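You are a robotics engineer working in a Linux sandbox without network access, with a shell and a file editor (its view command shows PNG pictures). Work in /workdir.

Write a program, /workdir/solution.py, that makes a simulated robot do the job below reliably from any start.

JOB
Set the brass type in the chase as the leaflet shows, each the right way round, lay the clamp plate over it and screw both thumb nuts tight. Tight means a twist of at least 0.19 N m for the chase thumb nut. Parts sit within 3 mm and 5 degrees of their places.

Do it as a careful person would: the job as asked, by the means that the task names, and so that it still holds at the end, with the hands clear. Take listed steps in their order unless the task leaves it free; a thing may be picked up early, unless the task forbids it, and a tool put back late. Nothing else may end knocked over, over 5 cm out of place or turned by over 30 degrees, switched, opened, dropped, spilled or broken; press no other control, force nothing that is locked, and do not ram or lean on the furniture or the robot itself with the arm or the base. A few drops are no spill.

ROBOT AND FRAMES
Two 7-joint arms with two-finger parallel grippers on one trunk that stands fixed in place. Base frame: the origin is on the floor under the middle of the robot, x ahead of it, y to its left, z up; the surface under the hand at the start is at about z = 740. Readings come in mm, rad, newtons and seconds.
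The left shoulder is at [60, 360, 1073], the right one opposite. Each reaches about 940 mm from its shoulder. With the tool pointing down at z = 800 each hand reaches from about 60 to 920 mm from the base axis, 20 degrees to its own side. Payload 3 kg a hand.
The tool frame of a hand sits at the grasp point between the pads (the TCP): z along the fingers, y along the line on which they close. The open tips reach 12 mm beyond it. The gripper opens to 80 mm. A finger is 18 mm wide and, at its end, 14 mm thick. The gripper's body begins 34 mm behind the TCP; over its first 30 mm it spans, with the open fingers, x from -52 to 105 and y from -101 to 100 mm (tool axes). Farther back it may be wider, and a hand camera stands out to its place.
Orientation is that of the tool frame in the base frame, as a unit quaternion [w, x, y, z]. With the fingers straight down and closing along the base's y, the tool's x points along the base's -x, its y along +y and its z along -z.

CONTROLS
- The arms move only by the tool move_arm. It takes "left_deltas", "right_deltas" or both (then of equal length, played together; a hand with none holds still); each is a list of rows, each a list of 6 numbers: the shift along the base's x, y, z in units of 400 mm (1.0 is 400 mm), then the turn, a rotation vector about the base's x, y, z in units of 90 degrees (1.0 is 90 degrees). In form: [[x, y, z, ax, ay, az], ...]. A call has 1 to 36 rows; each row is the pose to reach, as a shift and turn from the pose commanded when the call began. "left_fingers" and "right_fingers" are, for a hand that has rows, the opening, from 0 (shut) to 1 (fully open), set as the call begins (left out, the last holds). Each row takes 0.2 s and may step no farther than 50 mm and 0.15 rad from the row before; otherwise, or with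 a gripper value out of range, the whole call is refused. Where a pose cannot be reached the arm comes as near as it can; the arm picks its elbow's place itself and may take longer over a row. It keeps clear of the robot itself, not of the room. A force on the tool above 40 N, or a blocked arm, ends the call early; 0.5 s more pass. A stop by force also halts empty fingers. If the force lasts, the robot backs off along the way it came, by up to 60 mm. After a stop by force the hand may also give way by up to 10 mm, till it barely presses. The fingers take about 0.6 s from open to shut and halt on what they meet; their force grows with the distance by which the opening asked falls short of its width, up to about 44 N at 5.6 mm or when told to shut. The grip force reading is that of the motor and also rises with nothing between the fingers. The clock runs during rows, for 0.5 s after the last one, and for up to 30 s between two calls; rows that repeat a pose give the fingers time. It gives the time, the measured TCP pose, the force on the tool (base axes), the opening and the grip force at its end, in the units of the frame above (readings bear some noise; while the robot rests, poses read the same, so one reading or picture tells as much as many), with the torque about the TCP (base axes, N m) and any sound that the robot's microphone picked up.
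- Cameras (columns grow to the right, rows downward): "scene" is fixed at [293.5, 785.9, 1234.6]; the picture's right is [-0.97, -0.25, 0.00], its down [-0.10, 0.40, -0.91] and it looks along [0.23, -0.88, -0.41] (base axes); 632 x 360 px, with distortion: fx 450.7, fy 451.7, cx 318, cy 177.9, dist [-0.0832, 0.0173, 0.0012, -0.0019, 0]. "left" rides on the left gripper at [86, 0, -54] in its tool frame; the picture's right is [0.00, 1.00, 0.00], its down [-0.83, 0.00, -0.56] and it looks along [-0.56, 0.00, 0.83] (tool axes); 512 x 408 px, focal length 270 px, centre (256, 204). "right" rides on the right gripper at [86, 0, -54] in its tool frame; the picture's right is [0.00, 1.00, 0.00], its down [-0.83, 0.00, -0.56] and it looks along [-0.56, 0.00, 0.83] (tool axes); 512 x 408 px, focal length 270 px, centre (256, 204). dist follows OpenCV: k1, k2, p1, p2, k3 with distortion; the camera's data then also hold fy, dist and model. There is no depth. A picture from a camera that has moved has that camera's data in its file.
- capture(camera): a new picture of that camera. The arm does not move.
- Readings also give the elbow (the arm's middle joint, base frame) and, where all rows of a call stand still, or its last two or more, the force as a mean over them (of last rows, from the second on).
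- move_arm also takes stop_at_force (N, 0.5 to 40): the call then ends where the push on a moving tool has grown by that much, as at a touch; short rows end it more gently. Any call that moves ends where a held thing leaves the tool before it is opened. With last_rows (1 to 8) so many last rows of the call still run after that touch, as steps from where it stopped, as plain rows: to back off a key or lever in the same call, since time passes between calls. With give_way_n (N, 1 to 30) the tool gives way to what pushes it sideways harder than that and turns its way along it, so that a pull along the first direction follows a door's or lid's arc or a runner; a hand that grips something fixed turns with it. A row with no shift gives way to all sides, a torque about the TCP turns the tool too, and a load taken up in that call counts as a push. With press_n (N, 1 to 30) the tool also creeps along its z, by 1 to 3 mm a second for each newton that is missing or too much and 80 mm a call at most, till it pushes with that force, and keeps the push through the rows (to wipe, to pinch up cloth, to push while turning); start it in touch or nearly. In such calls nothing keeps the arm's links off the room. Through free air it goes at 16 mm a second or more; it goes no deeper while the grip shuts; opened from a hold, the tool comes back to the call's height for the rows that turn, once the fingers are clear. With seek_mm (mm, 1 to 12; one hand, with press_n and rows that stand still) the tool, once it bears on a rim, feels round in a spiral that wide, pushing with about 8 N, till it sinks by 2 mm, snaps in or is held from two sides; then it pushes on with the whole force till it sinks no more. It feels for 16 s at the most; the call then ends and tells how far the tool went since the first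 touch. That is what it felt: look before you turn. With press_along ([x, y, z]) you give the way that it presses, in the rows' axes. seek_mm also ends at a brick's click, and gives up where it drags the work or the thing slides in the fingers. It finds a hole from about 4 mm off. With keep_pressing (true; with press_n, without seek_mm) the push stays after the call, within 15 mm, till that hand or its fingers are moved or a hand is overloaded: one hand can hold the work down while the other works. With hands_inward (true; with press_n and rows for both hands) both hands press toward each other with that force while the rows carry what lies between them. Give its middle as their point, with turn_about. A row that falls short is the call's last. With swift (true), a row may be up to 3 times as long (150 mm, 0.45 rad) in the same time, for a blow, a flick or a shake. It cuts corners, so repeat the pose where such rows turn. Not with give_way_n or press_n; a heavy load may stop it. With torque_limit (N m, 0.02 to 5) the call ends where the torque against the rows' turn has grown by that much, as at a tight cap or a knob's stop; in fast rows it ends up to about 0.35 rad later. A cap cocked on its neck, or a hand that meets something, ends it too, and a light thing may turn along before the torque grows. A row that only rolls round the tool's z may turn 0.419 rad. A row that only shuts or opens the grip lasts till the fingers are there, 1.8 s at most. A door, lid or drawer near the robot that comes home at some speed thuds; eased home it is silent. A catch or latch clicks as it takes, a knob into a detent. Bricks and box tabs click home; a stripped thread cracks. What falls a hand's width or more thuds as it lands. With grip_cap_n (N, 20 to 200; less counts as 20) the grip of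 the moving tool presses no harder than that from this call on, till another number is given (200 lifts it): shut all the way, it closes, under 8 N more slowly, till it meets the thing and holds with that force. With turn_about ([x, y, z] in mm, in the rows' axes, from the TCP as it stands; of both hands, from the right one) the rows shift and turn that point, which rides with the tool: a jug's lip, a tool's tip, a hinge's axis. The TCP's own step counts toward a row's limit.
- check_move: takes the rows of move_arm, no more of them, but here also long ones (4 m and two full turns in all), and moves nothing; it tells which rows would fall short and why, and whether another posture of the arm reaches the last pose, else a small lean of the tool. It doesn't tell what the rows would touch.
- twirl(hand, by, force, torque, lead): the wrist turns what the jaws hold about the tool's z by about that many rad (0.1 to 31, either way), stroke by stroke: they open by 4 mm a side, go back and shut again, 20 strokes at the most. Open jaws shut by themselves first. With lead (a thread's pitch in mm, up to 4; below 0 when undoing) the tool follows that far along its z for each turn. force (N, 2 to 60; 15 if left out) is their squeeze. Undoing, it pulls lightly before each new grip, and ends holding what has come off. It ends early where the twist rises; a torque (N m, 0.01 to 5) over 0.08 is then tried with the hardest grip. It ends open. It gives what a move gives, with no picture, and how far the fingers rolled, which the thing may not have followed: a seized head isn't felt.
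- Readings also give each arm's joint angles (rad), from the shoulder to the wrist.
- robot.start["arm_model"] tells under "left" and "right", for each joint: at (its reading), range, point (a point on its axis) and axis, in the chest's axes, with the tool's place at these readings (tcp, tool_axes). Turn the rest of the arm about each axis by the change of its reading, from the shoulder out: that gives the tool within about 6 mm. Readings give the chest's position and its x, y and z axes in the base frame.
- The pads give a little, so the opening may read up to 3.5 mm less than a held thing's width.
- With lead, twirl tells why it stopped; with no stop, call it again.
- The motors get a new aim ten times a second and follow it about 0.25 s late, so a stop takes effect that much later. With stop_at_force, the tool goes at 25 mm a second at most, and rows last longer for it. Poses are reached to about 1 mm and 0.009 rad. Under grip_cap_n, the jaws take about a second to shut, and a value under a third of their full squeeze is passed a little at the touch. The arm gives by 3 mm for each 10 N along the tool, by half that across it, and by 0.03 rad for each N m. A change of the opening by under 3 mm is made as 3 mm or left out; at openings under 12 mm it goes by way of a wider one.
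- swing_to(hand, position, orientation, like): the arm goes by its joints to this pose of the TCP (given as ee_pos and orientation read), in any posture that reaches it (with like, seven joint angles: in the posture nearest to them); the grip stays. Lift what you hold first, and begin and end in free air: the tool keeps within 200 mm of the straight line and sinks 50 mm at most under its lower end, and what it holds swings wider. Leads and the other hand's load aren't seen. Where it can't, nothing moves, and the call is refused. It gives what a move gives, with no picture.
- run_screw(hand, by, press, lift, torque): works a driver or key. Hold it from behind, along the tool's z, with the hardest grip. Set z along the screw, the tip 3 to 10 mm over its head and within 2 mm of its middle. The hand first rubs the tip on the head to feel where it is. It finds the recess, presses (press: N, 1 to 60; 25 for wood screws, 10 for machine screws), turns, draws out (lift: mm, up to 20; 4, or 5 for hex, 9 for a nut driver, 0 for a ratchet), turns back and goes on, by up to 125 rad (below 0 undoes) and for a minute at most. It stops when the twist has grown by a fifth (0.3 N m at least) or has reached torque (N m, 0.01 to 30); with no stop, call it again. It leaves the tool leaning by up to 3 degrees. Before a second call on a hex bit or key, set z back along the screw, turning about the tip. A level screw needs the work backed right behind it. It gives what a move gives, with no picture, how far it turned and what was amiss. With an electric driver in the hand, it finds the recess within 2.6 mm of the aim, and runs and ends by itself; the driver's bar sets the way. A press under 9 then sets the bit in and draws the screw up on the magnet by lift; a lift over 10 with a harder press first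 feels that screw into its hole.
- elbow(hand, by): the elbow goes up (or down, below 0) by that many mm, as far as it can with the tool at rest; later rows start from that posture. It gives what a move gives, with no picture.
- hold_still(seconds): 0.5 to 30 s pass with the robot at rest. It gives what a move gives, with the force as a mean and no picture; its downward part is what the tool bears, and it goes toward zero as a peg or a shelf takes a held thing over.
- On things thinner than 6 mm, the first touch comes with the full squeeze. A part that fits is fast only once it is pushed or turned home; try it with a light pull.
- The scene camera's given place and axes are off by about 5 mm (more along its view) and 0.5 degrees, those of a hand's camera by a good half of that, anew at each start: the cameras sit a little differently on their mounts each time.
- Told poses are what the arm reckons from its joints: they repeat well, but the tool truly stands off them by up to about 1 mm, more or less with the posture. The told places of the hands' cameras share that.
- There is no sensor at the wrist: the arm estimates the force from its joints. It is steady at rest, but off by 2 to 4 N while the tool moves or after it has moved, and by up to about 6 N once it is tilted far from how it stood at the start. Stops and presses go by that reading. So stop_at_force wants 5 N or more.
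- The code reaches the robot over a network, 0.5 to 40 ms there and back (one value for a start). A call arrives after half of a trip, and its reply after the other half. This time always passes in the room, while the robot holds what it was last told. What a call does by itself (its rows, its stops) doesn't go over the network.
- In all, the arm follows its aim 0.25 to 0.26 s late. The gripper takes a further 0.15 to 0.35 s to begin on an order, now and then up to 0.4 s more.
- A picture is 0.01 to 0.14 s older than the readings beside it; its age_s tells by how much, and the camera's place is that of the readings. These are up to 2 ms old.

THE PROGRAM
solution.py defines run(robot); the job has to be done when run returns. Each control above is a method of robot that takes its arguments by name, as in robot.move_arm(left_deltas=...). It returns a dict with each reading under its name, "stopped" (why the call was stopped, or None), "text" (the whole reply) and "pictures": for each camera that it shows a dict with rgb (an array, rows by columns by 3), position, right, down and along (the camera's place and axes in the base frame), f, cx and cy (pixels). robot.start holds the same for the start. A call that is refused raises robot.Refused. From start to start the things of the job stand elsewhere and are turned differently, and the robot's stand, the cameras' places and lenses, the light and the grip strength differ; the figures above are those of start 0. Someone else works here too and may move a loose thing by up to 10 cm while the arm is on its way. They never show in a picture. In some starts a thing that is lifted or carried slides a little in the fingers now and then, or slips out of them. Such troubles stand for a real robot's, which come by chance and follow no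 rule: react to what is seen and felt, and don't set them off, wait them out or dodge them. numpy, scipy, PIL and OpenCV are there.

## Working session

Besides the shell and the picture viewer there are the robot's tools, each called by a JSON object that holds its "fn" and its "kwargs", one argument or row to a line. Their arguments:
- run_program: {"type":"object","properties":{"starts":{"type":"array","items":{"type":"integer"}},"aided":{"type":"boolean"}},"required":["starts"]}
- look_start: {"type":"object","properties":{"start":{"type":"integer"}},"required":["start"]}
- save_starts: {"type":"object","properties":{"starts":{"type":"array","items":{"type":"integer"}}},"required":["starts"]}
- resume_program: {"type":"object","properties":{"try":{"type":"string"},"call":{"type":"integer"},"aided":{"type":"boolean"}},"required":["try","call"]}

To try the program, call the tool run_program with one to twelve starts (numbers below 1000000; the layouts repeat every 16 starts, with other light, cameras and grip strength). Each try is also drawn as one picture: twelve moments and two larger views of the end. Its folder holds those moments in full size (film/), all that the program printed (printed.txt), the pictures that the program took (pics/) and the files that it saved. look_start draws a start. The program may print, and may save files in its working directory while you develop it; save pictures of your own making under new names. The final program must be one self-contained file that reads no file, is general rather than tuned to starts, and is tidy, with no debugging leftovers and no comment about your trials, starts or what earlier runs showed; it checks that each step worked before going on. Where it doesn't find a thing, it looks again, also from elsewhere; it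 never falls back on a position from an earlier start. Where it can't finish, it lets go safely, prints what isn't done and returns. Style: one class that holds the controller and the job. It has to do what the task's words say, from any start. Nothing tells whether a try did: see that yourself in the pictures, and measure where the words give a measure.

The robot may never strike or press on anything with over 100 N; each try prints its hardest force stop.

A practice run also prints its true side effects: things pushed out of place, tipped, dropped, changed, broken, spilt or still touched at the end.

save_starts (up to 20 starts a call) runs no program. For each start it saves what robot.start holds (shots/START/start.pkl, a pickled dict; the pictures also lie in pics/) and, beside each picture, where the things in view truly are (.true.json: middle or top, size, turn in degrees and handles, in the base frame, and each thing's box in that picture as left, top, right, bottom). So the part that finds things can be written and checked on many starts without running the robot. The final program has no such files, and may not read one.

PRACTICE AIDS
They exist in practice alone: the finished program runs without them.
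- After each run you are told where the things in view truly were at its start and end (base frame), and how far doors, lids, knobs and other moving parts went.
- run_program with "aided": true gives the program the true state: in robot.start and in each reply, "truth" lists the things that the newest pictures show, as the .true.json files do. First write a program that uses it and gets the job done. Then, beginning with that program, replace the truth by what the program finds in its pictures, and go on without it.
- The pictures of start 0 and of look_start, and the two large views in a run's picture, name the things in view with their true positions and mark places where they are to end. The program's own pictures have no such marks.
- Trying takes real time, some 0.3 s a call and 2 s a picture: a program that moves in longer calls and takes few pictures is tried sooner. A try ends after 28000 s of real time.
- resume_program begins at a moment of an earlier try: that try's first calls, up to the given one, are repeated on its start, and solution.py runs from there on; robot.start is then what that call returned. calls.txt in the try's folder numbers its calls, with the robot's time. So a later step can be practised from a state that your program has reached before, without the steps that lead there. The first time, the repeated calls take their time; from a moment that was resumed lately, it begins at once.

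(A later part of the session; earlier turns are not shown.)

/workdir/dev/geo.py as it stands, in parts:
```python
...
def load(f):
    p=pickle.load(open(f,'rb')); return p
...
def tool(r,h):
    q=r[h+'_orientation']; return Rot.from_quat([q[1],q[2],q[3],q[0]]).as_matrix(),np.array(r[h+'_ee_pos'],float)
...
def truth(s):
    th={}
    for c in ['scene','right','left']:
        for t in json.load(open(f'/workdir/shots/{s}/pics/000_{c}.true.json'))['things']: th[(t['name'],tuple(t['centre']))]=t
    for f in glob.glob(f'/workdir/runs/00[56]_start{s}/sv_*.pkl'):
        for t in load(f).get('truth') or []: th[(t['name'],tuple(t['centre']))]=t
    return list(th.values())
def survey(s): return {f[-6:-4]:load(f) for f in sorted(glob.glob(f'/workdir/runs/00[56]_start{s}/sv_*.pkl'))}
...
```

```bash
cd /workdir; cat > dev/vis.py <<'E'
import numpy as np, cv2
from types import SimpleNamespace
from scipy.spatial.transform import Rotation
from numpy.linalg import inv, norm

def pose(xyz=(0, 0, 0), turn=(0, 0, 0)):
    T = np.eye(4)
    T[:3, :3] = Rotation.from_rotvec(turn).as_matrix()
    T[:3, 3] = xyz
    return T
def flat(x, y, z, yaw=0.0): return pose((x, y, z), (0, 0, yaw))
def yaw_of(T): return np.arctan2(T[1, 0], T[0, 0])
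def carry(T, points): return np.asarray(points, float) @ T[:3, :3].T + T[:3, 3]
def box(x0,x1,y0,y1,z0,z1): return np.array([(x,y,z) for x in (x0,x1) for y in (y0,y1) for z in (z0,z1)],float)
MOUNT = np.array([[0, -0.8268, -0.5625, 86.0], [1, 0, 0, 0], [0, -0.5625, 0.8268, -54.3], [0, 0, 0, 1]])
DARKER=(-.33,-.34,-.33); LESS_RED=(-1,.7,.3)
def rim(x0, x1, y0, y1, z, change, side=0, hollow=False, radius=0.0, step=2.0):
    rows = []
    c = np.array([(x0, y0, z), (x1, y0, z), (x1, y1, z), (x0, y1, z)], float)
    for a, b in zip(c, np.roll(c, -1, 0)):
        n = norm(b - a); d = (b - a) / n
        out = np.cross(d, (0, 0, -1 if hollow else 1))
        for s in np.linspace(2, n - 2, max(5, int(n / (step if n>60 else step/2)))):
            rows.append([*(a + s * d), *d, *out, *change, side, radius])
    return np.array(rows)
def ring(x, y, r, z, change, side=0, hollow=False, count=24):
    a = np.arange(count) * 2 * np.pi / count; s=-1 if hollow else 1
    return np.array([[x + r * u, y + r * v, z, -v, u, 0, s*u, s*v, 0, *change, side, 0] for u, v in zip(np.cos(a), np.sin(a))])
CHASE_COARSE=np.vstack([rim(-100.1,100.1,-42.1,-33.9,8.2,LESS_RED), rim(-108.6,108.6,-43.6,43.6,6.6,LESS_RED,side=-1,radius=1.4)])
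CHASE_EDGES=np.vstack([CHASE_COARSE, rim(-54.6,54.6,-15.6,15.6,12.5,DARKER,1,True), rim(-60,60,-21,21,12.5,DARKER,1),
   rim(66.1,89.9,-15.9,15.9,13.5,DARKER,1), rim(-89.9,-66.1,-15.9,15.9,13.5,DARKER,1)])

def make_view(p, hand, opening, fix=np.eye(4)):
    told = np.eye(4)
    told[:3, :3] = Rotation.from_matrix(np.array([p['right'], p['down'], p['along']]).T).as_matrix()
    told[:3, 3] = p['position']
    v=SimpleNamespace(hand=hand, told=told, eye=told @ fix, tool=told @ inv(MOUNT), f=p['f'], centre=np.array([p['cx'], p['cy']]) - .5,
                      rgb=p['rgb'].astype(np.float32))
    v.free=np.zeros(v.rgb.shape[:2],np.uint8); v.free[4:-4,4:-4]=1
    for s in (-1,1):
        w=opening/2
        hide(v,v.tool,box(-12,12,s*(w-2.5),s*(w+17),-11,14)); hide(v,v.tool,np.vstack([box(-12,12,s*(w+5),s*(w+17),-10,-6),box(-13,13,s*(w+2),s*(w+30),-36,-26)]))
    return v
def pixels(v, P):
    return P[..., :2] / np.maximum(P[..., 2:], 1.0) * v.f + v.centre
def hide(v,T,corners):
    q=pixels(v,carry(inv(v.eye)@T,corners))
    cv2.fillConvexPoly(v.free,cv2.convexHull(np.clip(q,-3000,3000).round().astype(np.int32)),0)
def sample(image,q,how=cv2.INTER_LINEAR):
    q=q.astype(np.float32)
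    return cv2.remap(image,q[...,0],q[...,1],how)
def find_edges(v, M, edges, reach):
    """M: the thing in the camera's frame"""
    P=carry(M,edges[:,:3]); along=edges[:,3:6]@M[:3,:3].T; out=edges[:,6:9]@M[:3,:3].T
    across=np.cross(along,P); across/=norm(across,axis=1,keepdims=True)
    across*=np.sign((across*out).sum(1,keepdims=True))
    P=P+across*edges[:,13:]
    q=pixels(v,P); n=across[:,:2]/norm(across[:,:2],axis=1,keepdims=True)
    facing=-(P*out).sum(1)/norm(P,axis=1)
    side=edges[:,12]
    use=(P[:,2]>20)&np.where(side>0,facing>0.25,np.where(side<0,facing<-0.08,True))&(sample(v.free,q[None],cv2.INTER_NEAREST)[0]>0)
    if not use.any(): return np.zeros((0,3)),np.zeros((0,2)),np.zeros((0,2)),0
    P,q,n=P[use],q[use],n[use]
    s=np.arange(-reach-1,reach+1.01,.25)
    line=q[:,None]+n[:,None]*s[:,None]
    t=n[:,None,::-1]*(.8,-.8)
    profile=(sum(sample(v.rgb,line+k*t,cv2.INTER_CUBIC) for k in(-1,0,1))*edges[use,None,9:12]).sum(2)/3
    slope=profile[:,6:]-profile[:,:-6]
    k=slope[:,1:-1].argmax(1)+1; i=np.arange(len(k))
    a,b,c=slope[i,k-1],slope[i,k],slope[i,k+1]
    off=s[k+3]+.125*(a-c)/np.minimum(a-2*b+c,-1e-6)
    ok=(b>4)&(b>=a)&(b>=c)
    return carry(inv(M),P[ok]),(q+n*off[:,None])[ok],n[ok],int(use.sum())
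def solve(misfit,x,sigma,scale,rounds=3):
    for _ in range(rounds):
        r=misfit(x)
        J=np.stack([(misfit(x+d)-r)/1e-3 for d in np.diag(sigma*1e-3)],1)
        w=1/(1+(r/scale)**2)/max(scale,.6)**2
        x=x-sigma*np.linalg.solve(J.T@(J*w[:,None])+np.eye(len(x)),J.T@(w*r)+x/sigma)
    return x
def fit_edges(views, place, sigma, stages):
    """place(x) -> for each view the thing's pose in its camera's frame; stages: (edges, reach)"""
    sigma=np.array(sigma,float); x=np.zeros(len(sigma))
    for edges,reach in stages:
        found=[find_edges(v,M,edges,reach) for v,M in zip(views,place(x))]
        def misfit(x):
            return np.concatenate([((pixels(v,carry(M,P))-q)*n).sum(1) for v,M,(P,q,n,_) in zip(views,place(x),found)])
        x=solve(misfit,x,sigma,reach/4)
    r=misfit(x)
    return x,(abs(r)<.7).sum()/max(sum(f[3] for f in found),20),r
def calibrate(views,chase,slack=(.25,.0007)):
    def place(x):
        C=chase@flat(*x[6:10]); fix=pose(x[:3],x[3:6])
        return [inv(v.told@fix@pose(e[:3],e[3:]))@C for v,e in zip(views,x[10:].reshape(-1,6))]
    sigma=[2.5]*3+[.006]*3+[5,5,5,.05]+([slack[0]]*3+[slack[1]]*3)*len(views)
    x,q,r=fit_edges(views,place,sigma,[(CHASE_COARSE,r) for r in (12,7,4)]+[(CHASE_EDGES,r) for r in (3,2,1.5)])
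    return pose(x[:3],x[3:6]),chase@flat(*x[6:10]),q,x,r
def pv(f,fix=np.eye(4)):
    import pickle
    p=pickle.load(open(f,'rb')); v=make_view(p,p['hand'],p['reply'][p['hand']+'_gripper_width'],fix); v.raw=p; return v
E
python3 - <<'E'
import sys,glob,time; sys.path.insert(0,'dev')
from vis import *
np.set_printoptions(precision=2,suppress=True,linewidth=200)
for run,C in (('007_start15',(590,0)),('007_start13',(590,0)),('004_start1',(590,100))):
    for h in ('right','left'):
        V=[pv(f) for f in sorted(glob.glob(f'runs/{run}/{h}_c*.pkl'))]
        for sub in ([range(len(V)),(0,1,2,3,5),(0,1,3),(1,2,3,5)] if len(V)==6 else [range(15),(10,0,7,12),(3,1,8,13)]):
            t=time.time();fix,ch,q,x,r=calibrate([V[i] for i in sub],flat(C[0]+2,C[1]-1,741,-np.pi/2+.01))
            print(run,h,len(sub),'cam(tool axes)',MOUNT[:3,:3]@x[:3],x[3:6]*1000,'chase',ch[:3,3]-(*C,740),round(np.degrees(yaw_of(ch))+90,3),'q %.2f r %.2f slack %.2f t %.1f'%(q,np.median(abs(r)),x[10:].reshape(-1,6)[:,:3].std(),time.time()-t))
        print('   ee-tool',np.mean([np.array(v.raw['reply'][h+'_ee_pos'])-v.tool[:3,3] for v in V],0),np.std([np.array(v.raw['reply'][h+'_ee_pos'])-v.tool[:3,3] for v in V],0))
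v=V[7]; im=v.rgb.copy(); im[v.free==0]*=.6; cv2.imwrite('/tmp/a.png',im[...,::-1])
E
```

```text
007_start15 right 6 cam(tool axes) [ 0.89 -0.03 -3.99] [-1.61  0.07  2.72] chase [1.26 0.48 2.69] 0.069 q 0.89 r 0.16 slack 0.14 t 0.3
007_start15 right 5 cam(tool axes) [ 0.84 -0.14 -3.82] [-1.36  0.64  1.39] chase [1.26 0.45 2.56] 0.152 q 0.91 r 0.17 slack 0.14 t 0.3
007_start15 right 3 cam(tool axes) [ 0.77  0.09 -3.66] [-0.62  0.33  2.14] chase [1.11 0.52 2.41] 0.122 q 0.91 r 0.19 slack 0.13 t 0.2
007_start15 right 4 cam(tool axes) [ 0.91 -0.13 -3.77] [-2.03  0.76  1.15] chase [1.26 0.45 2.46] 0.158 q 0.88 r 0.17 slack 0.11 t 0.2
   ee-tool [-0.99 -0.57 -0.36] [0.18 0.12 0.2 ]
007_start15 left 6 cam(tool axes) [ 0.24 -0.38  1.3 ] [-3.92 -2.16 -2.21] chase [-0.11  0.26  2.81] 0.01 q 0.89 r 0.14 slack 0.11 t 0.3
007_start15 left 5 cam(tool axes) [ 0.15 -0.35  1.15] [-3.26 -2.39 -2.07] chase [-0.1   0.26  2.9 ] 0.007 q 0.90 r 0.14 slack 0.12 t 0.2
007_start15 left 3 cam(tool axes) [ 0.25 -0.31  0.82] [-3.66 -2.57 -0.2 ] chase [0.09 0.23 3.31] -0.093 q 0.89 r 0.14 slack 0.07 t 0.2
007_start15 left 4 cam(tool axes) [ 0.03 -0.35  1.35] [-2.83 -2.55 -2.65] chase [-0.17  0.27  2.69] 0.03 q 0.87 r 0.14 slack 0.10 t 0.2
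   ee-tool [ 0.47 -0.6   0.04] [0.23 0.15 0.17]
007_start13 right 6 cam(tool axes) [2.58 1.67 0.61] [-3.02 -1.58 -0.79] chase [-0.62  0.51  2.45] 0.098 q 0.90 r 0.17 slack 0.11 t 0.3
007_start13 right 5 cam(tool axes) [2.7  1.62 0.29] [-3.22 -1.5  -0.37] chase [-0.66  0.52  2.82] 0.069 q 0.91 r 0.17 slack 0.08 t 0.2
007_start13 right 3 cam(tool axes) [2.47 1.55 0.12] [-2.01 -1.27  1.56] chase [-0.6   0.55  2.83] -0.035 q 0.92 r 0.21 slack 0.05 t 0.1
007_start13 right 4 cam(tool axes) [2.69 1.6  0.35] [-3.21 -1.31 -1.1 ] chase [-0.69  0.5   2.75] 0.115 q 0.90 r 0.17 slack 0.08 t 0.3
   ee-tool [ 0.77 -0.61 -0.37] [0.26 0.23 0.16]
007_start13 left 6 cam(tool axes) [-2.65  1.45  2.58] [-3.78  1.08 -4.21] chase [-0.22 -0.65  2.05] -0.016 q 0.88 r 0.15 slack 0.08 t 0.4
007_start13 left 5 cam(tool axes) [-2.58  1.47  2.37] [-4.01  0.84 -3.96] chase [-0.21 -0.67  2.3 ] -0.029 q 0.89 r 0.14 slack 0.08 t 0.4
007_start13 left 3 cam(tool axes) [-2.46  1.49  2.21] [-4.31  1.02 -1.38] chase [-0.18 -0.59  2.5 ] -0.167 q 0.88 r 0.15 slack 0.09 t 0.2
007_start13 left 4 cam(tool axes) [-2.61  1.48  2.38] [-3.89  0.8  -4.59] chase [-0.22 -0.67  2.23] 0.005 q 0.87 r 0.14 slack 0.07 t 0.2
   ee-tool [0.51 0.38 0.17] [0.13 0.2  0.07]
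004_start1 right 15 cam(tool axes) [-1.51 -2.76 -1.99] [-1.95 -6.51  5.47] chase [-0.32 -0.93  2.84] 0.027 q 0.90 r 0.16 slack 0.11 t 1.4
004_start1 right 4 cam(tool axes) [-1.57 -2.94 -1.76] [-1.58 -5.61  4.14] chase [-0.34 -0.86  2.6 ] 0.095 q 0.87 r 0.16 slack 0.12 t 0.2
004_start1 right 4 cam(tool axes) [-1.41 -2.97 -1.45] [-1.87 -5.22  4.47] chase [-0.51 -0.85  2.33] 0.122 q 0.89 r 0.18 slack 0.09 t 0.2
   ee-tool [ 0.34  0.82 -0.26] [0.13 0.16 0.17]
004_start1 left 15 cam(tool axes) [ 0.32 -1.36 -2.05] [-4.6   2.21 -2.72] chase [-0.08  0.01  1.53] -0.026 q 0.92 r 0.17 slack 0.14 t 1.6
004_start1 left 4 cam(tool axes) [ 0.16 -1.23 -2.46] [-3.19  1.85 -2.15] chase [-0.05  0.08  1.8 ] -0.074 q 0.87 r 0.19 slack 0.07 t 0.2
004_start1 left 4 cam(tool axes) [ 0.44 -1.32 -2.02] [-5.01  2.96 -3.75] chase [-0.13  0.07  1.41] 0.052 q 0.92 r 0.18 slack 0.14 t 0.4
   ee-tool [-0.4   0.02  0.14] [0.16 0.19 0.17][ WARN:0@8.295] global loadsave.cpp:1063 imwrite_ Unsupported depth image for selected encoder is fallbacked to CV_8U.
```

View /tmp/a.png

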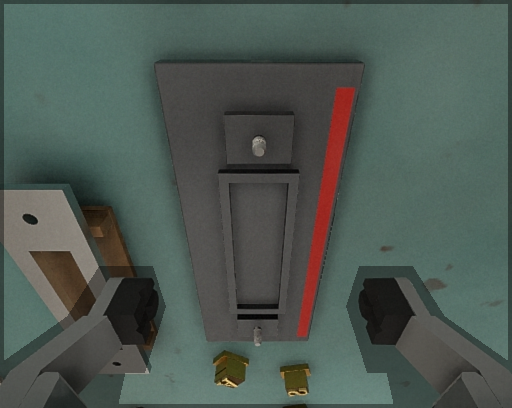

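```bash
cd /workdir; python3 - <<'E'
s=open('dev/vis.py').read()
s=s.replace("-33.9,8.2,","-33.9,10.2,").replace("43.6,6.6,","43.6,8.6,").replace("12.5,DARKER","14.5,DARKER").replace("13.5,DARKER","15.5,DARKER")
open('dev/vis.py','w').write(s)
E
cat > dev/meas.py <<'E'
import sys,glob,time,pickle; sys.path.insert(0,'dev')
from vis import *
np.set_printoptions(precision=2,suppress=True,linewidth=200)
def getcal(run,h):
    V=[pv(f) for f in sorted(glob.glob(f'runs/{run}/{h}_c*.pkl'))]
    C=[t for t in V[0].raw['truth'] if t['name']=='type chase'][0]['centre']
    fix,ch,q,x,r=calibrate(V,flat(C[0],C[1],740,-np.pi/2))
    for v,e in zip(V,x[10:].reshape(-1,6)): v.eye=v.told@fix@pose(e[:3],e[3:])
    return V,fix,ch
def rect(v,T,x0,x1,y0,y1,ppm):
    X,Y=np.meshgrid(np.arange(x0*ppm,x1*ppm+.5)/ppm,np.arange(y1*ppm,y0*ppm-.5,-1)/ppm)
    return sample(v.rgb,pixels(v,carry(inv(v.eye)@T,np.stack([X,Y,0*X],-1))),cv2.INTER_CUBIC)
def grid(im,x0,y1,ppm,step=5):
    im=(255*(np.clip(im,0,255)/255)**.7).astype(np.uint8).copy()
    for x in range(-200,200,step):
        for y in range(-200,200,step):
            cv2.circle(im,(int(round((x-x0)*ppm)),int(round((y1-y)*ppm))),1 if (x,y)!=(0,0) else 3,(255,0,255),-1)
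    return im
def save(f,im): cv2.imwrite(f,np.clip(im,0,255).astype(np.uint8)[...,::-1])
E
python3 - <<'E'
import sys; sys.path.insert(0,'dev')
from meas import *
V,fix,ch=getcal('004_start1','left')
up=pose(turn=(np.pi/2,0,0))
A=[grid(rect(V[4],ch@pose((-90,-45,0))@up,-22,22,-5,35,9),-22,35,9),grid(rect(V[4],ch@pose((-78,0,0))@up,-22,22,-5,35,9),-22,35,9),grid(rect(V[10],ch@pose((78,0,0))@up,-22,22,-5,35,9),-22,35,9),grid(rect(V[8],ch@flat(-78,0,0,-np.pi/2)@up,-22,22,-5,35,9),-22,35,9)]
V,fix,ch=getcal('007_start15','right')
B=[];Cc=[]
for f in sorted(glob.glob('runs/007_start15/right_obj*_[34].pkl')):
    v=pv(f,fix); n=int(f.split('obj')[1].split('_')[0])
    print(f,end=' ')
T={t['name']:t for t in v.raw['truth']}
import json
S=pickle.load(open('shots/15/start.pkl','rb'))
for n,name in ((0,'sprig die'),(8,'letter n type')):
    t=T[name]; P=flat(t['centre'][0]+ch[0,3]-590,t['centre'][1]+ch[1,3],ch[2,3],np.radians(t['yaw']))
    for k in (3,4):
        v=pv(f'runs/007_start15/right_obj{n}_{k}.pkl',fix); c=carry(inv(P),v.eye[:3,3]); print(name,c)
        if abs(c[0])>abs(c[1]): F=P@flat(np.sign(c[0])*t['size'][0]/2,0,0,np.sign(c[0])*np.pi/2)@up
        else: F=P@flat(0,np.sign(c[1])*11,0,np.pi*(c[1]>0))@up
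        B.append(grid(rect(v,F,-22,22,-5,35,9),-22,35,9))
        Cc.append(grid(rect(v,P@pose((0,0,22)),-22,22,-20,20,9),-22,20,9))
save('/tmp/a.png',np.vstack([np.hstack(A),np.hstack(B),np.hstack(Cc)]))
E
```

```text
runs/007_start15/right_obj0_3.pkl runs/007_start15/right_obj0_4.pkl runs/007_start15/right_obj2_3.pkl runs/007_start15/right_obj2_4.pkl runs/007_start15/right_obj6_3.pkl runs/007_start15/right_obj6_4.pkl runs/007_start15/right_obj7_3.pkl runs/007_start15/right_obj7_4.pkl runs/007_start15/right_obj8_3.pkl runs/007_start15/right_obj8_4.pkl sprig die [-70.88  -0.35 130.4 ]
sprig die [ -0.27 -71.31 130.  ]
letter n type [ 71.67  -0.8  130.9 ]
letter n type [  0.65 -71.47 130.4 ]
```

View /tmp/a.png

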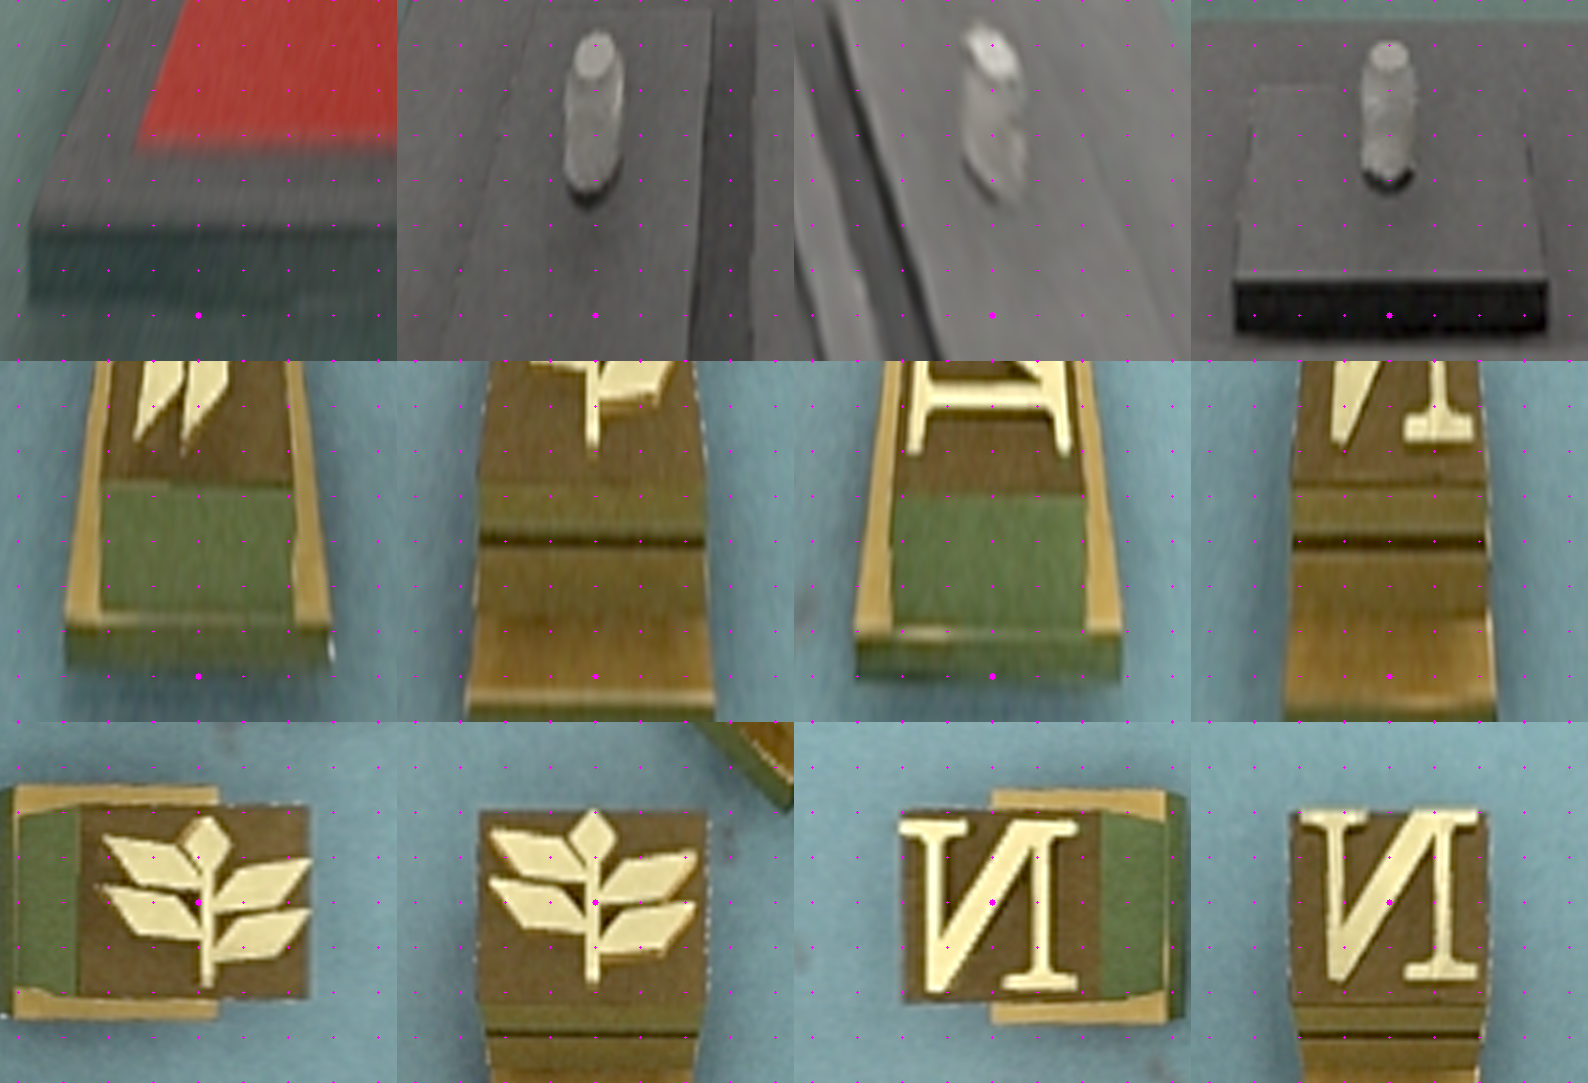

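```bash
cd /workdir; cat > dev/glyphs.py <<'E'
import sys; sys.path.insert(0,'dev')
from meas import *
from scipy.optimize import minimize
NAMES={'sprig die':'sprig','letter t type':'T','letter e type':'E','letter a type':'A','tea character type':'tea','letter n type':'N','letter s type':'S'}
out={}
for run in ('007_start15','007_start13'):
  for h in ('right','left'):
    V,fix,ch=getcal(run,h); print(run,h,ch[:3,3])
    for n in range(12):
        F=sorted(glob.glob(f'runs/{run}/{h}_obj{n}_*.pkl'))
        if not F: continue
        V=[pv(f,fix) for f in F]
        c=V[0].eye[:3,3]+V[0].eye[:3,2]*125
        t=min(V[0].raw['truth'],key=lambda t:norm(t['centre'][:2]-c[:2]))
        if t['name'] not in NAMES or norm(t['centre'][:2]-c[:2])>6: print('skip',n);continue
        P0=flat(t['centre'][0]+ch[0,3]-590,t['centre'][1]+ch[1,3],ch[2,3],np.radians(t['yaw']))
        w=t['size'][0]/2; G=np.array([w,10.9,21.0,15,5.5]); x=np.zeros(3+5+6*len(V)); sig=np.array([2,2,.03,.5,.5,.7,.3,.3]+[.15,.15,.15,.0004,.0004,.0004]*len(V))
        def E(g):
            a=rim(-g[0],g[0],-g[1],g[1],g[2],LESS_RED,side=-1,step=1)
            b=rim(-g[0],g[0],-g[1],g[1],g[2],LESS_RED,side=1,step=1); b=b[abs(b[:,6])>.5]
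            return np.vstack([a,b])
        def Ms(x): return [inv(v.eye@pose(e[:3],e[3:]))@P0@flat(x[0],x[1],0,x[2]) for v,e in zip(V,x[8:].reshape(-1,6))]
        for reach in (4,3,2,1.5,1.5):
            g=G+x[3:8]; f=[find_edges(v,M,E(g),reach) for v,M in zip(V,Ms(x))]
            def mis(x):
                g2=G+x[3:8]; return np.concatenate([((pixels(v,carry(M,P*(g2[:3]/g[:3])))-q)*nn).sum(1) for v,M,(P,q,nn,_) in zip(V,Ms(x),f)])
            x=solve(mis,x,sig,reach/4)
        g=G+x[3:8]
        for v,M in zip(V,Ms(x)): v.eye=inv(M)
        def stack(z,ppm=4): 
            S=np.array([rect(v,pose((0,0,z)),-14,14,-12,12,ppm)[...,1] for v in V]); 
            return S
        def cost(z):
            S=stack(z); m=int((14-g[0])*4)+4; S=S[:,8:-8,m:-m].reshape(len(V),-1); return -np.corrcoef(S).mean()
        zs=np.arange(21.5,24.5,.1); zg=zs[np.argmin([cost(z) for z in zs])]
        print(NAMES[t['name']],'w %.2f d %.2f zb %.2f zg %.2f'%(2*g[0],2*g[1],g[2],zg),'pose',x[:3],'res %.2f'%np.median(abs(mis(x))))
        out.setdefault(NAMES[t['name']],[]).append((run,h,[(v.rgb,v.eye,v.f,v.centre) for v in V],g,zg))
pickle.dump(out,open('dev/glyphdata.pkl','wb'))
E
python3 dev/glyphs.py
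```

```text
007_start15 right [591.26   0.48 740.7 ]
sprig w 26.21 d 22.04 zb 19.93 zg 24.40 pose [-0.07  1.96 -0.01] res 126933.87
skip 2
skip 6
skip 7
N w 22.67 d 22.03 zb 19.72 zg 22.10 pose [-0.07  1.85  0.  ] res 70041.90
007_start15 left [589.89   0.26 740.81]
T w 19.02 d 21.44 zb 20.82 zg 23.10 pose [ 0.44 -1.37 -0.  ] res 69670.28
A w 20.98 d 23.93 zb 19.96 zg 22.80 pose [-0.22 -0.75 -0.  ] res 61913.37
tea w 24.04 d 24.03 zb 19.54 zg 23.80 pose [ 0.24 -0.58 -0.01] res 180765.67
S w 15.12 d 23.94 zb 19.55 zg 22.90 pose [0.15 1.03 0.  ] res 158788.43
007_start13 right [589.38   0.51 740.46]
E w 16.82 d 25.45 zb 19.76 zg 22.90 pose [0.64 0.02 0.  ] res 142446.48
skip 7
N w 22.54 d 21.96 zb 20.18 zg 22.70 pose [0.04 1.31 0.  ] res 46018.40
007_start13 left [589.78  -0.65 740.06]
sprig w 25.87 d 25.16 zb 20.08 zg 23.40 pose [-0.07  0.54  0.  ] res 116868.61
T w 18.85 d 21.93 zb 19.76 zg 22.50 pose [ 0.36 -1.07  0.01] res 102105.08
skip 4
S w 14.82 d 21.91 zb 20.54 zg 23.20 pose [-0.09  1.28 -0.  ] res 158016.53
```

```bash
cd /workdir; python3 - <<'E'
s=open('dev/glyphs.py').read()
s=s.replace("""        def E(g):
            a=rim(-g[0],g[0],-g[1],g[1],g[2],LESS_RED,side=-1,step=1)
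            b=rim(-g[0],g[0],-g[1],g[1],g[2],LESS_RED,side=1,step=1); b=b[abs(b[:,6])>.5]
            return np.vstack([a,b])""","""        def E(g,M):
            c=inv(M)[:3,3]
            a=rim(-g[0],g[0],-g[1],g[1],g[2],LESS_RED,side=-1,step=1)
            a=a[(abs(a[:,6])>.5)|(-a[:,7]*c[1]>40)]
            b=rim(-g[0],g[0],-g[1],g[1],g[2],LESS_RED,side=1,step=1); b=b[abs(b[:,6])>.5]
            f=rim(-g[0],g[0],-g[3],g[3],g[4],LESS_RED,step=1); f=f[(abs(f[:,7])>.5)&(abs(c[1])<9)]
            if abs(c[1])<9: f=f[f[:,0]*np.sign(c[0])>-3] if abs(c[0])>30 else f
            return np.vstack([a,b,f])""")
s=s.replace("E(g),reach","E(g,M),reach").replace("P*(g2[:3]/g[:3])","P*np.where(P[:,2:]>10,g2[:3]/g[:3],g2[[0,3,4]]/g[[0,3,4]])")
s=s.replace("[2,2,.03,.5,.5,.7,.3,.3]","[2,2,.03,.3,.1,.3,.1,.1]").replace("w,10.9,21.0","w,11,20.8").replace("(4,3,2,1.5,1.5)","(3,2.5,2,1.5,1.5)")
s=s.replace("        for v,M in zip(V,Ms(x)): v.eye=inv(M)\n","        rr=np.median(abs(mis(x)))\n        for v,M in zip(V,Ms(x)): v.eye=inv(M)\n").replace("np.median(abs(mis(x))))\n        out","rr,g[3:])\n        out")
open('dev/glyphs.py','w').write(s)
E
python3 dev/glyphs.py | grep -v skip; python3 - <<'E'
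import sys; sys.path.insert(0,'dev')
from meas import *
D=pickle.load(open('dev/glyphdata.pkl','rb')); T=[]
for name,L in D.items():
    for run,h,Vs,g,zg in L:
        S=np.mean([rect(SimpleNamespace(rgb=a,eye=b,f=c,centre=d),pose((0,0,23.0)),-14,14,-12,12,10) for a,b,c,d in Vs],0)
        T.append(grid(S*200/np.percentile(S[...,0],97),-14,12,10))
while len(T)%6: T.append(T[0]*0)
save('/tmp/a.png',np.vstack([np.hstack(T[i:i+6]) for i in range(0,len(T),6)]))
E
```

```text
007_start15 right [591.26   0.48 740.7 ]
sprig w 25.88 d 21.91 zb 21.06 zg 23.20 pose [-0.17  0.21 -0.  ] res 0.11 [15.   5.5]
N w 22.45 d 22.05 zb 20.83 zg 23.10 pose [ 0.08 -0.03  0.  ] res 0.13 [15.   5.5]
007_start15 left [589.89   0.26 740.81]
T w 19.00 d 22.10 zb 21.00 zg 23.00 pose [ 0.47 -0.46 -0.  ] res 0.14 [15.03  5.5 ]
A w 20.80 d 22.02 zb 20.90 zg 23.10 pose [-0.09  0.12 -0.  ] res 0.15 [15.02  5.5 ]
tea w 23.79 d 21.99 zb 20.73 zg 23.10 pose [ 0.1   0.31 -0.01] res 0.12 [15.06  5.51]
S w 15.10 d 22.06 zb 20.78 zg 22.70 pose [-0.15  0.21  0.  ] res 0.13 [15.02  5.5 ]
007_start13 right [589.38   0.51 740.46]
E w 16.74 d 22.06 zb 20.80 zg 23.10 pose [0.45 0.12 0.  ] res 0.10 [14.96  5.5 ]
N w 22.42 d 22.00 zb 20.84 zg 23.10 pose [0.11 0.07 0.  ] res 0.11 [14.96  5.49]
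007_start13 left [589.78  -0.65 740.06]
sprig w 25.73 d 21.94 zb 20.67 zg 23.20 pose [-0.14 -0.12  0.  ] res 0.13 [15.06  5.5 ]
T w 18.72 d 22.09 zb 20.83 zg 23.00 pose [0.24 0.73 0.01] res 0.12 [15.04  5.5 ]
S w 14.81 d 22.04 zb 21.05 zg 23.20 pose [-0.22  0.19 -0.  ] res 0.13 [15.05  5.5 ]
```

View /tmp/a.png

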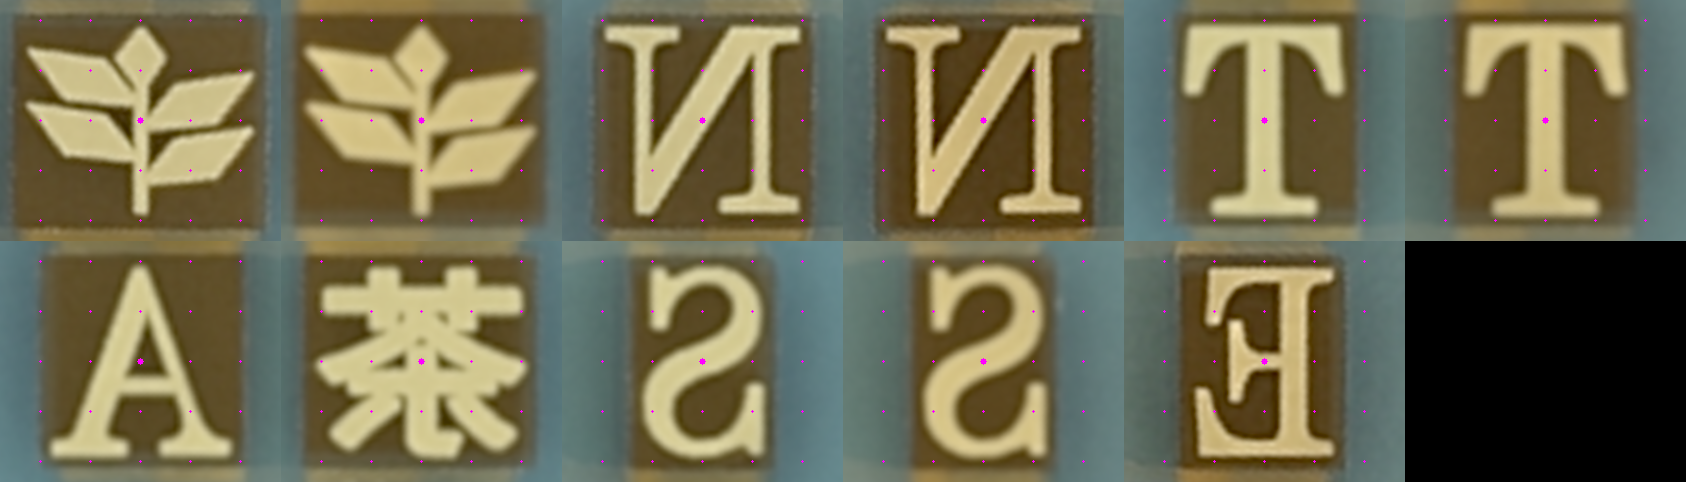

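```bash
cd /workdir; cat > dev/mkpoly.py <<'E'
import sys,textwrap; sys.path.insert(0,'dev')
from meas import *
D=pickle.load(open('dev/glyphdata.pkl','rb')); T=[]
W=dict(sprig=25.8,T=18.8,E=16.8,A=20.8,tea=23.8,N=22.4,S=15.0)
txt='GLYPHS = {\n'
for name in W:
    run,h,Vs,g,zg=D[name][-1 if name in'NS' else 0]
    S=np.mean([rect(SimpleNamespace(rgb=a,eye=b,f=c,centre=d),pose((0,0,23.1)),-14,14,-12,12,20)[...,:2].mean(2) for a,b,c,d in Vs],0)
    m=np.zeros(S.shape,bool); k=int((14-W[name]/2+.9)*20); m[36:-36,k:-k]=True
    lo,hi=np.percentile(S[m],[10,95]); B=((S>lo+.55*(hi-lo))&m).astype(np.uint8)
    cs,_=cv2.findContours(B,cv2.RETR_LIST,cv2.CHAIN_APPROX_NONE); cs=[c for c in cs if cv2.contourArea(c)>200]
    al=np.vstack(cs)[:,0]; c0=(al.min(0)+al.max(0))/2; print(name,'centre off',(c0-(280,240))/20,'size',(al.max(0)-al.min(0))/20)
    parts=[]
    for c in cs:
        p=cv2.approxPolyDP(c,3.0,True)[:,0]; p=np.round((p-c0)/2*(1,-1)).astype(int); parts.append(' '.join(f'{x},{y}' for x,y in p))
    lines=textwrap.wrap(' ; '.join(parts),96,break_on_hyphens=False)
    txt+=f'    "{name}": """\n'+'\n'.join('        '+l for l in lines)+'""",\n'
txt+='}\n'; open('dev/glyph_txt.py','w').write(txt); print(len(txt),txt.count('\n'))
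E
python3 dev/mkpoly.py; head -12 dev/glyph_txt.py
```

```text
sprig centre off [-0.03  0.07] size [22.45 18.55]
T centre off [-0.05 -0.03] size [15.7  18.85]
E centre off [0.   0.05] size [13.6 18.7]
A centre off [0.05 0.03] size [17.8  18.85]
tea centre off [0.  0.1] size [20.7 18.9]
N centre off [0.03 0.05] size [19.25 18.7 ]
S centre off [0.15 0.03] size [11.9  18.85]
2868 39
GLYPHS = {
    "sprig": """
        -110,72 -111,69 -75,22 -7,14 -5,-24 -8,-26 -36,6 -107,18 -112,17 -112,14 -76,-34 -8,-41 -6,-44
        -6,-89 -4,-92 6,-91 7,-67 10,-64 73,-58 77,-56 112,-13 112,-8 107,-6 41,-16 33,-19 8,-47 7,-13
        10,-10 77,-2 109,39 112,47 70,43 36,37 11,8 8,7 8,36 23,57 24,65 5,92 -4,91 -24,65 -24,60 -6,37
        -7,30 -10,31 -37,62""",
    "T": """
        -72,93 -75,87 -78,31 -74,27 -68,27 -63,30 -54,54 -40,72 -22,78 -18,78 -16,74 -16,-67 -23,-76
        -48,-80 -52,-85 -50,-91 -46,-94 50,-93 52,-88 50,-80 24,-76 19,-73 16,-67 16,75 18,78 24,78
        42,72 54,56 64,30 74,27 78,31 74,91 70,94""",
    "E": """
        -54,92 -58,42 -54,38 -46,38 -40,59 -29,74 -8,80 14,80 16,78 17,11 15,8 -4,7 -11,10 -20,18 -24,40
```

```bash
cd /workdir; cat > dev/vis2.py <<'E'
from vis import *
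from glyph_txt import GLYPHS
WIDTH=dict(sprig=25.8,T=18.8,E=16.8,A=20.8,tea=23.8,N=22.4,S=15.0)
FACE=23.1
def grid(x0,x1,y0,y1,step):
    x,y=np.meshgrid(np.arange(x0,x1+1e-6,step),np.arange(y0,y1+1e-6,step))
    return np.stack([x,y,np.zeros_like(x)],-1)
def draw(kind):
    image=np.zeros((289,337),np.uint8)
    parts=[np.array([p.split(',') for p in part.split()],float)*1.2+(168,144) for part in GLYPHS[kind].split(';')]
    cv2.fillPoly(image,[(p*16).round().astype(np.int32) for p in parts],255,shift=4)
    return image.astype(np.float32)/255
ART={k:draw(k) for k in GLYPHS}
def stencil(kind,points,blur):
    return sample(cv2.GaussianBlur(ART[kind],(0,0),blur*12),points[...,:2]*12+(168,144))
def flatten(v,T,points,image=None):
    return sample(v.rgb if image is None else image,pixels(v,carry(inv(v.eye)@T,points)))
def balance(v):
    """scale the colours so that the table top has a standard teal"""
    r,g,b=v.rgb[::4,::4].reshape(-1,3).T
    teal=(g>1.18*r)&(b>1.08*r)&(g>30)
    if teal.sum()>300:
        v.rgb=v.rgb*(np.float32([80,115,110])/np.median(v.rgb[::4,::4].reshape(-1,3)[teal],0))
def fit_face(v,kind,place,sigma,rounds=6):
    sigma=np.array(sigma,float); x=np.zeros(len(sigma))
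    P=grid(-14,14,-12,12,1/3); M=place(x)
    q=pixels(v,carry(M,[(0,0,FACE),(1,0,FACE),(0,1,FACE)])); J=(q[1:]-q[0]).T
    d=grid(-3,3,-3,3,1/3)[...,:2]@J.T
    kernel=np.exp(-(d**2).sum(-1)/(2*.9**2)).astype(np.float32)
    sharp=stencil(kind,P,.15)
    want=cv2.filter2D(sharp,-1,kernel/kernel.sum())
    P[...,2]=FACE
    near=cv2.GaussianBlur(sharp,(0,0),3.5)>.1
    use=near&(abs(P[...,0])<WIDTH[kind]/2-.4)&(abs(P[...,1])<10.6)
    seen=use&(sample(v.free,pixels(v,carry(M,P)),cv2.INTER_NEAREST)>0)
    if seen.sum()<.5*use.sum(): return x,0.0
    P,want=P[seen],want[seen]; want=(want-want.mean())/want.std()
    red=np.ascontiguousarray(v.rgb[...,0])
    def misfit(x):
        got=sample(red,pixels(v,carry(place(x),P))[None],cv2.INTER_CUBIC)[0]
        return (got-got.mean())/(got.std()+1e-3)-want
    x=solve2(misfit,x,sigma,1.0,1.5,rounds,np.where(sigma>.25,.1,.005))
    return x,1-np.mean(misfit(x)**2)/2
def solve2(misfit,x,sigma,scale,noise,rounds,steps):
    for _ in range(rounds):
        r=misfit(x)
        J=np.stack([(misfit(x+d)-misfit(x-d))/(2*d.sum()) for d in np.diag(steps)],1)*sigma
        w=1/(1+(r/scale)**2)/noise**2
        x=x-sigma*np.linalg.solve(J.T@(J*w[:,None])+np.eye(len(x)),J.T@(w*r)+x/sigma)
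    return x
SMALL={k:stencil(k,grid(-(n:=np.floor((w/2-.5)/.75)*.75),n,-10.5,10.5,.75),.7) for k,w in WIDTH.items()}
def name_face(v,x,y,table,kinds=None):
    P=grid(-21,21,-18,18,.75); red=np.ascontiguousarray(v.rgb[...,0]); best={}
    for yaw in np.radians(np.arange(0,360,10)):
        T=flat(x,y,table+FACE,yaw); patch=flatten(v,T,P,red)
        for k in kinds or WIDTH:
            m=cv2.matchTemplate(patch,SMALL[k],cv2.TM_CCOEFF_NORMED); _,s,_,(i,j)=cv2.minMaxLoc(m)
            if s>best.get(k,(-1,))[0]: best[k]=(s,T@pose(((i-(m.shape[1]-1)/2)*.75,(j-(m.shape[0]-1)/2)*.75,-FACE)))
    out=[]
    for k in sorted(best,key=lambda k:-best[k][0])[:3]:
        s,T=best[k]
        if s<.5: continue
        d,s2=fit_face(v,k,lambda d:inv(v.eye)@T@flat(d[0],d[1],0,d[2]),[2,2,.15],4)
        out.append((s2,k,T@flat(d[0],d[1],0,d[2]),s))
    return sorted(out,key=lambda o:-o[0])
NUT_EDGES=np.vstack([ring(0,0,12.8,11,(-.8,-.2,0),count=40),ring(0,0,3.1,11,(-.6,-.4,0),hollow=True,count=16)])
def brass_spots(v,table):
    P=grid(200,1000,-650,650,2.); T=pose((0,0,table+13))
    r,g,b=np.moveaxis(v.rgb,2,0)
    gold=np.clip((np.minimum(r,g)-b)/(g+20),0,.4)*v.free
    m=cv2.GaussianBlur(flatten(v,T,P,gold),(0,0),3)
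    wide=cv2.GaussianBlur(m,(0,0),9)
    peak=(m>=cv2.dilate(m,np.ones((9,9),np.uint8)))&(m>.12)&(m>1.5*wide)
    return P[peak][:,:2]
def name_nut(v,x,y,table):
    P=grid(-24,24,-24,24,.75); T=flat(x,y,table+11)
    rr=norm(grid(-15,15,-15,15,.75),axis=2)
    want=cv2.GaussianBlur(((rr<13)&(rr>3.1)).astype(np.float32),(0,0),1.2)
    m=cv2.matchTemplate(flatten(v,T,P)[...,0],want,cv2.TM_CCOEFF_NORMED); _,s,_,(i,j)=cv2.minMaxLoc(m)
    T=T@pose(((i-12)*.75,(j-12)*.75,-11))
    d,q,r=fit_edges([v],lambda d:[inv(v.eye)@T@pose((*d,0))],[2,2],[(NUT_EDGES,2.5),(NUT_EDGES,1.5)])
    return s,q,T@pose((*d,0))
E
cat > dev/t1.py <<'E'
import sys,time; sys.path.insert(0,'dev')
from vis2 import *
import geo
NAMES={'sprig die':'sprig','letter t type':'T','letter e type':'E','letter a type':'A','tea character type':'tea','letter n type':'N','letter s type':'S','chase thumb nut':'nut'}
good=[];bad=[];nut=[];nutbad=[];t0=time.time()
for s in range(16):
    TR=[t for t in geo.truth(s) if t['name'] in NAMES]; found=set()
    for name,p in geo.survey(s).items():
        if name=='r3': continue
        v=make_view(p,p['hand'],80); balance(v)
        for x,y in brass_spots(v,740):
            i=min(range(len(TR)),key=lambda i:norm(np.array(TR[i]['centre'][:2])-(x,y))); t=TR[i]; k=NAMES[t['name']] if norm(np.array(t['centre'][:2])-(x,y))<20 else None
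            sn,qn,Tn=name_nut(v,x,y,740)
            (nut if k=='nut' else nutbad).append((round(sn,2),round(qn,2),s,name,k))
            if k=='nut' and sn>.75: found.add(i)
            o=name_face(v,x,y,740)
            for sc,kk,T,s0 in o:
                e=(np.degrees(yaw_of(T))-t['yaw']+180)%360-180
                if kk==k and (abs(e)<10 or k in 'NS'):
                    good.append((round(float(sc),2),s,name,k,round(float(sc-max([a[0] for a in o if a[1]!=k]+[0])),2),round(e,1)))
                    if sc>.8: found.add(i)
                else: bad.append((round(float(sc),2),s,name,k,kk,round(e),int(x),int(y)))
    print(s,'missing',[(TR[i]['name'],TR[i]['centre']) for i in range(len(TR)) if i not in found],round(time.time()-t0))
print(len(good),sorted(good)[:25],np.percentile([g[0] for g in good],[10,25,50]));print(sorted(bad)[::-1][:25])
print(sorted(nut)[:12],np.median([n[:2] for n in nut],0));print(sorted(nutbad,key=lambda a:-a[0])[:12])
E
python3 dev/t1.py 2>&1 | sed 's/np.float64//g'
```

```text
0 missing [('sprig die', [535.0, -47.0, 752.0])] 6
1 missing [] 11
2 missing [] 18
3 missing [] 23
4 missing [] 29
5 missing [] 32
6 missing [] 37
7 missing [] 44
8 missing [] 49
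9 missing [] 55
10 missing [] 61
11 missing [] 67
12 missing [] 72
13 missing [] 78
14 missing [] 82
15 missing [] 88
322 [(0.0, 3, 'r0', 'N', 0.0, (-6.0)), (0.0, 4, 'r0', 'N', -0.62, (-6.0)), (0.0, 14, 'l2', 'N', -0.82, (4.0)), (0.63, 9, 'l2', 'N', 0.06, (-178.5)), (0.67, 10, 'r1', 'N', -0.0, (180.0)), (0.69, 10, 'l2', 'N', 0.08, (179.3)), (0.7, 7, 'r2', 'N', 0.08, (-179.9)), (0.71, 10, 'r2', 'N', 0.09, (177.5)), (0.72, 1, 'l2', 'N', 0.13, (176.3)), (0.73, 5, 'r2', 'sprig', 0.15, (3.0)), (0.73, 14, 'r0', 'N', 0.01, (2.2)), (0.79, 2, 'r0', 'N', 0.07, (0.9)), (0.79, 5, 'r0', 'N', 0.04, (1.4)), (0.79, 5, 'r2', 'A', 0.09, (0.2)), (0.81, 5, 'r1', 'sprig', 0.22, (2.1)), (0.81, 9, 'l0', 'tea', 0.26, (1.5)), (0.81, 14, 'r2', 'A', 0.13, (-0.6)), (0.82, 5, 'l2', 'sprig', 0.2, (2.7)), (0.82, 14, 'r0', 'sprig', 0.21, (-0.5)), (0.82, 14, 'r2', 'N', 0.12, (1.0)), (0.83, 7, 'r0', 'sprig', 0.19, (-2.7)), (0.83, 9, 'l2', 'tea', 0.43, (1.4)), (0.83, 12, 'l0', 'tea', 0.36, (-1.1)), (0.83, 14, 'r2', 'tea', 0.36, (-0.6)), (0.83, 15, 'r2', 'S', 0.49, (-177.3))] [0.85 0.9  0.94]
Traceback (most recent call last):
  File "/workdir/dev/t1.py", line 24, in <module>
    print(len(good),sorted(good)[:25],np.percentile([g[0] for g in good],[10,25,50]));print(sorted(bad)[::-1][:25])
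                                                                                            ~~~~~~^^^^^
TypeError: '<' not supported between instances of 'NoneType' and 'str'
```

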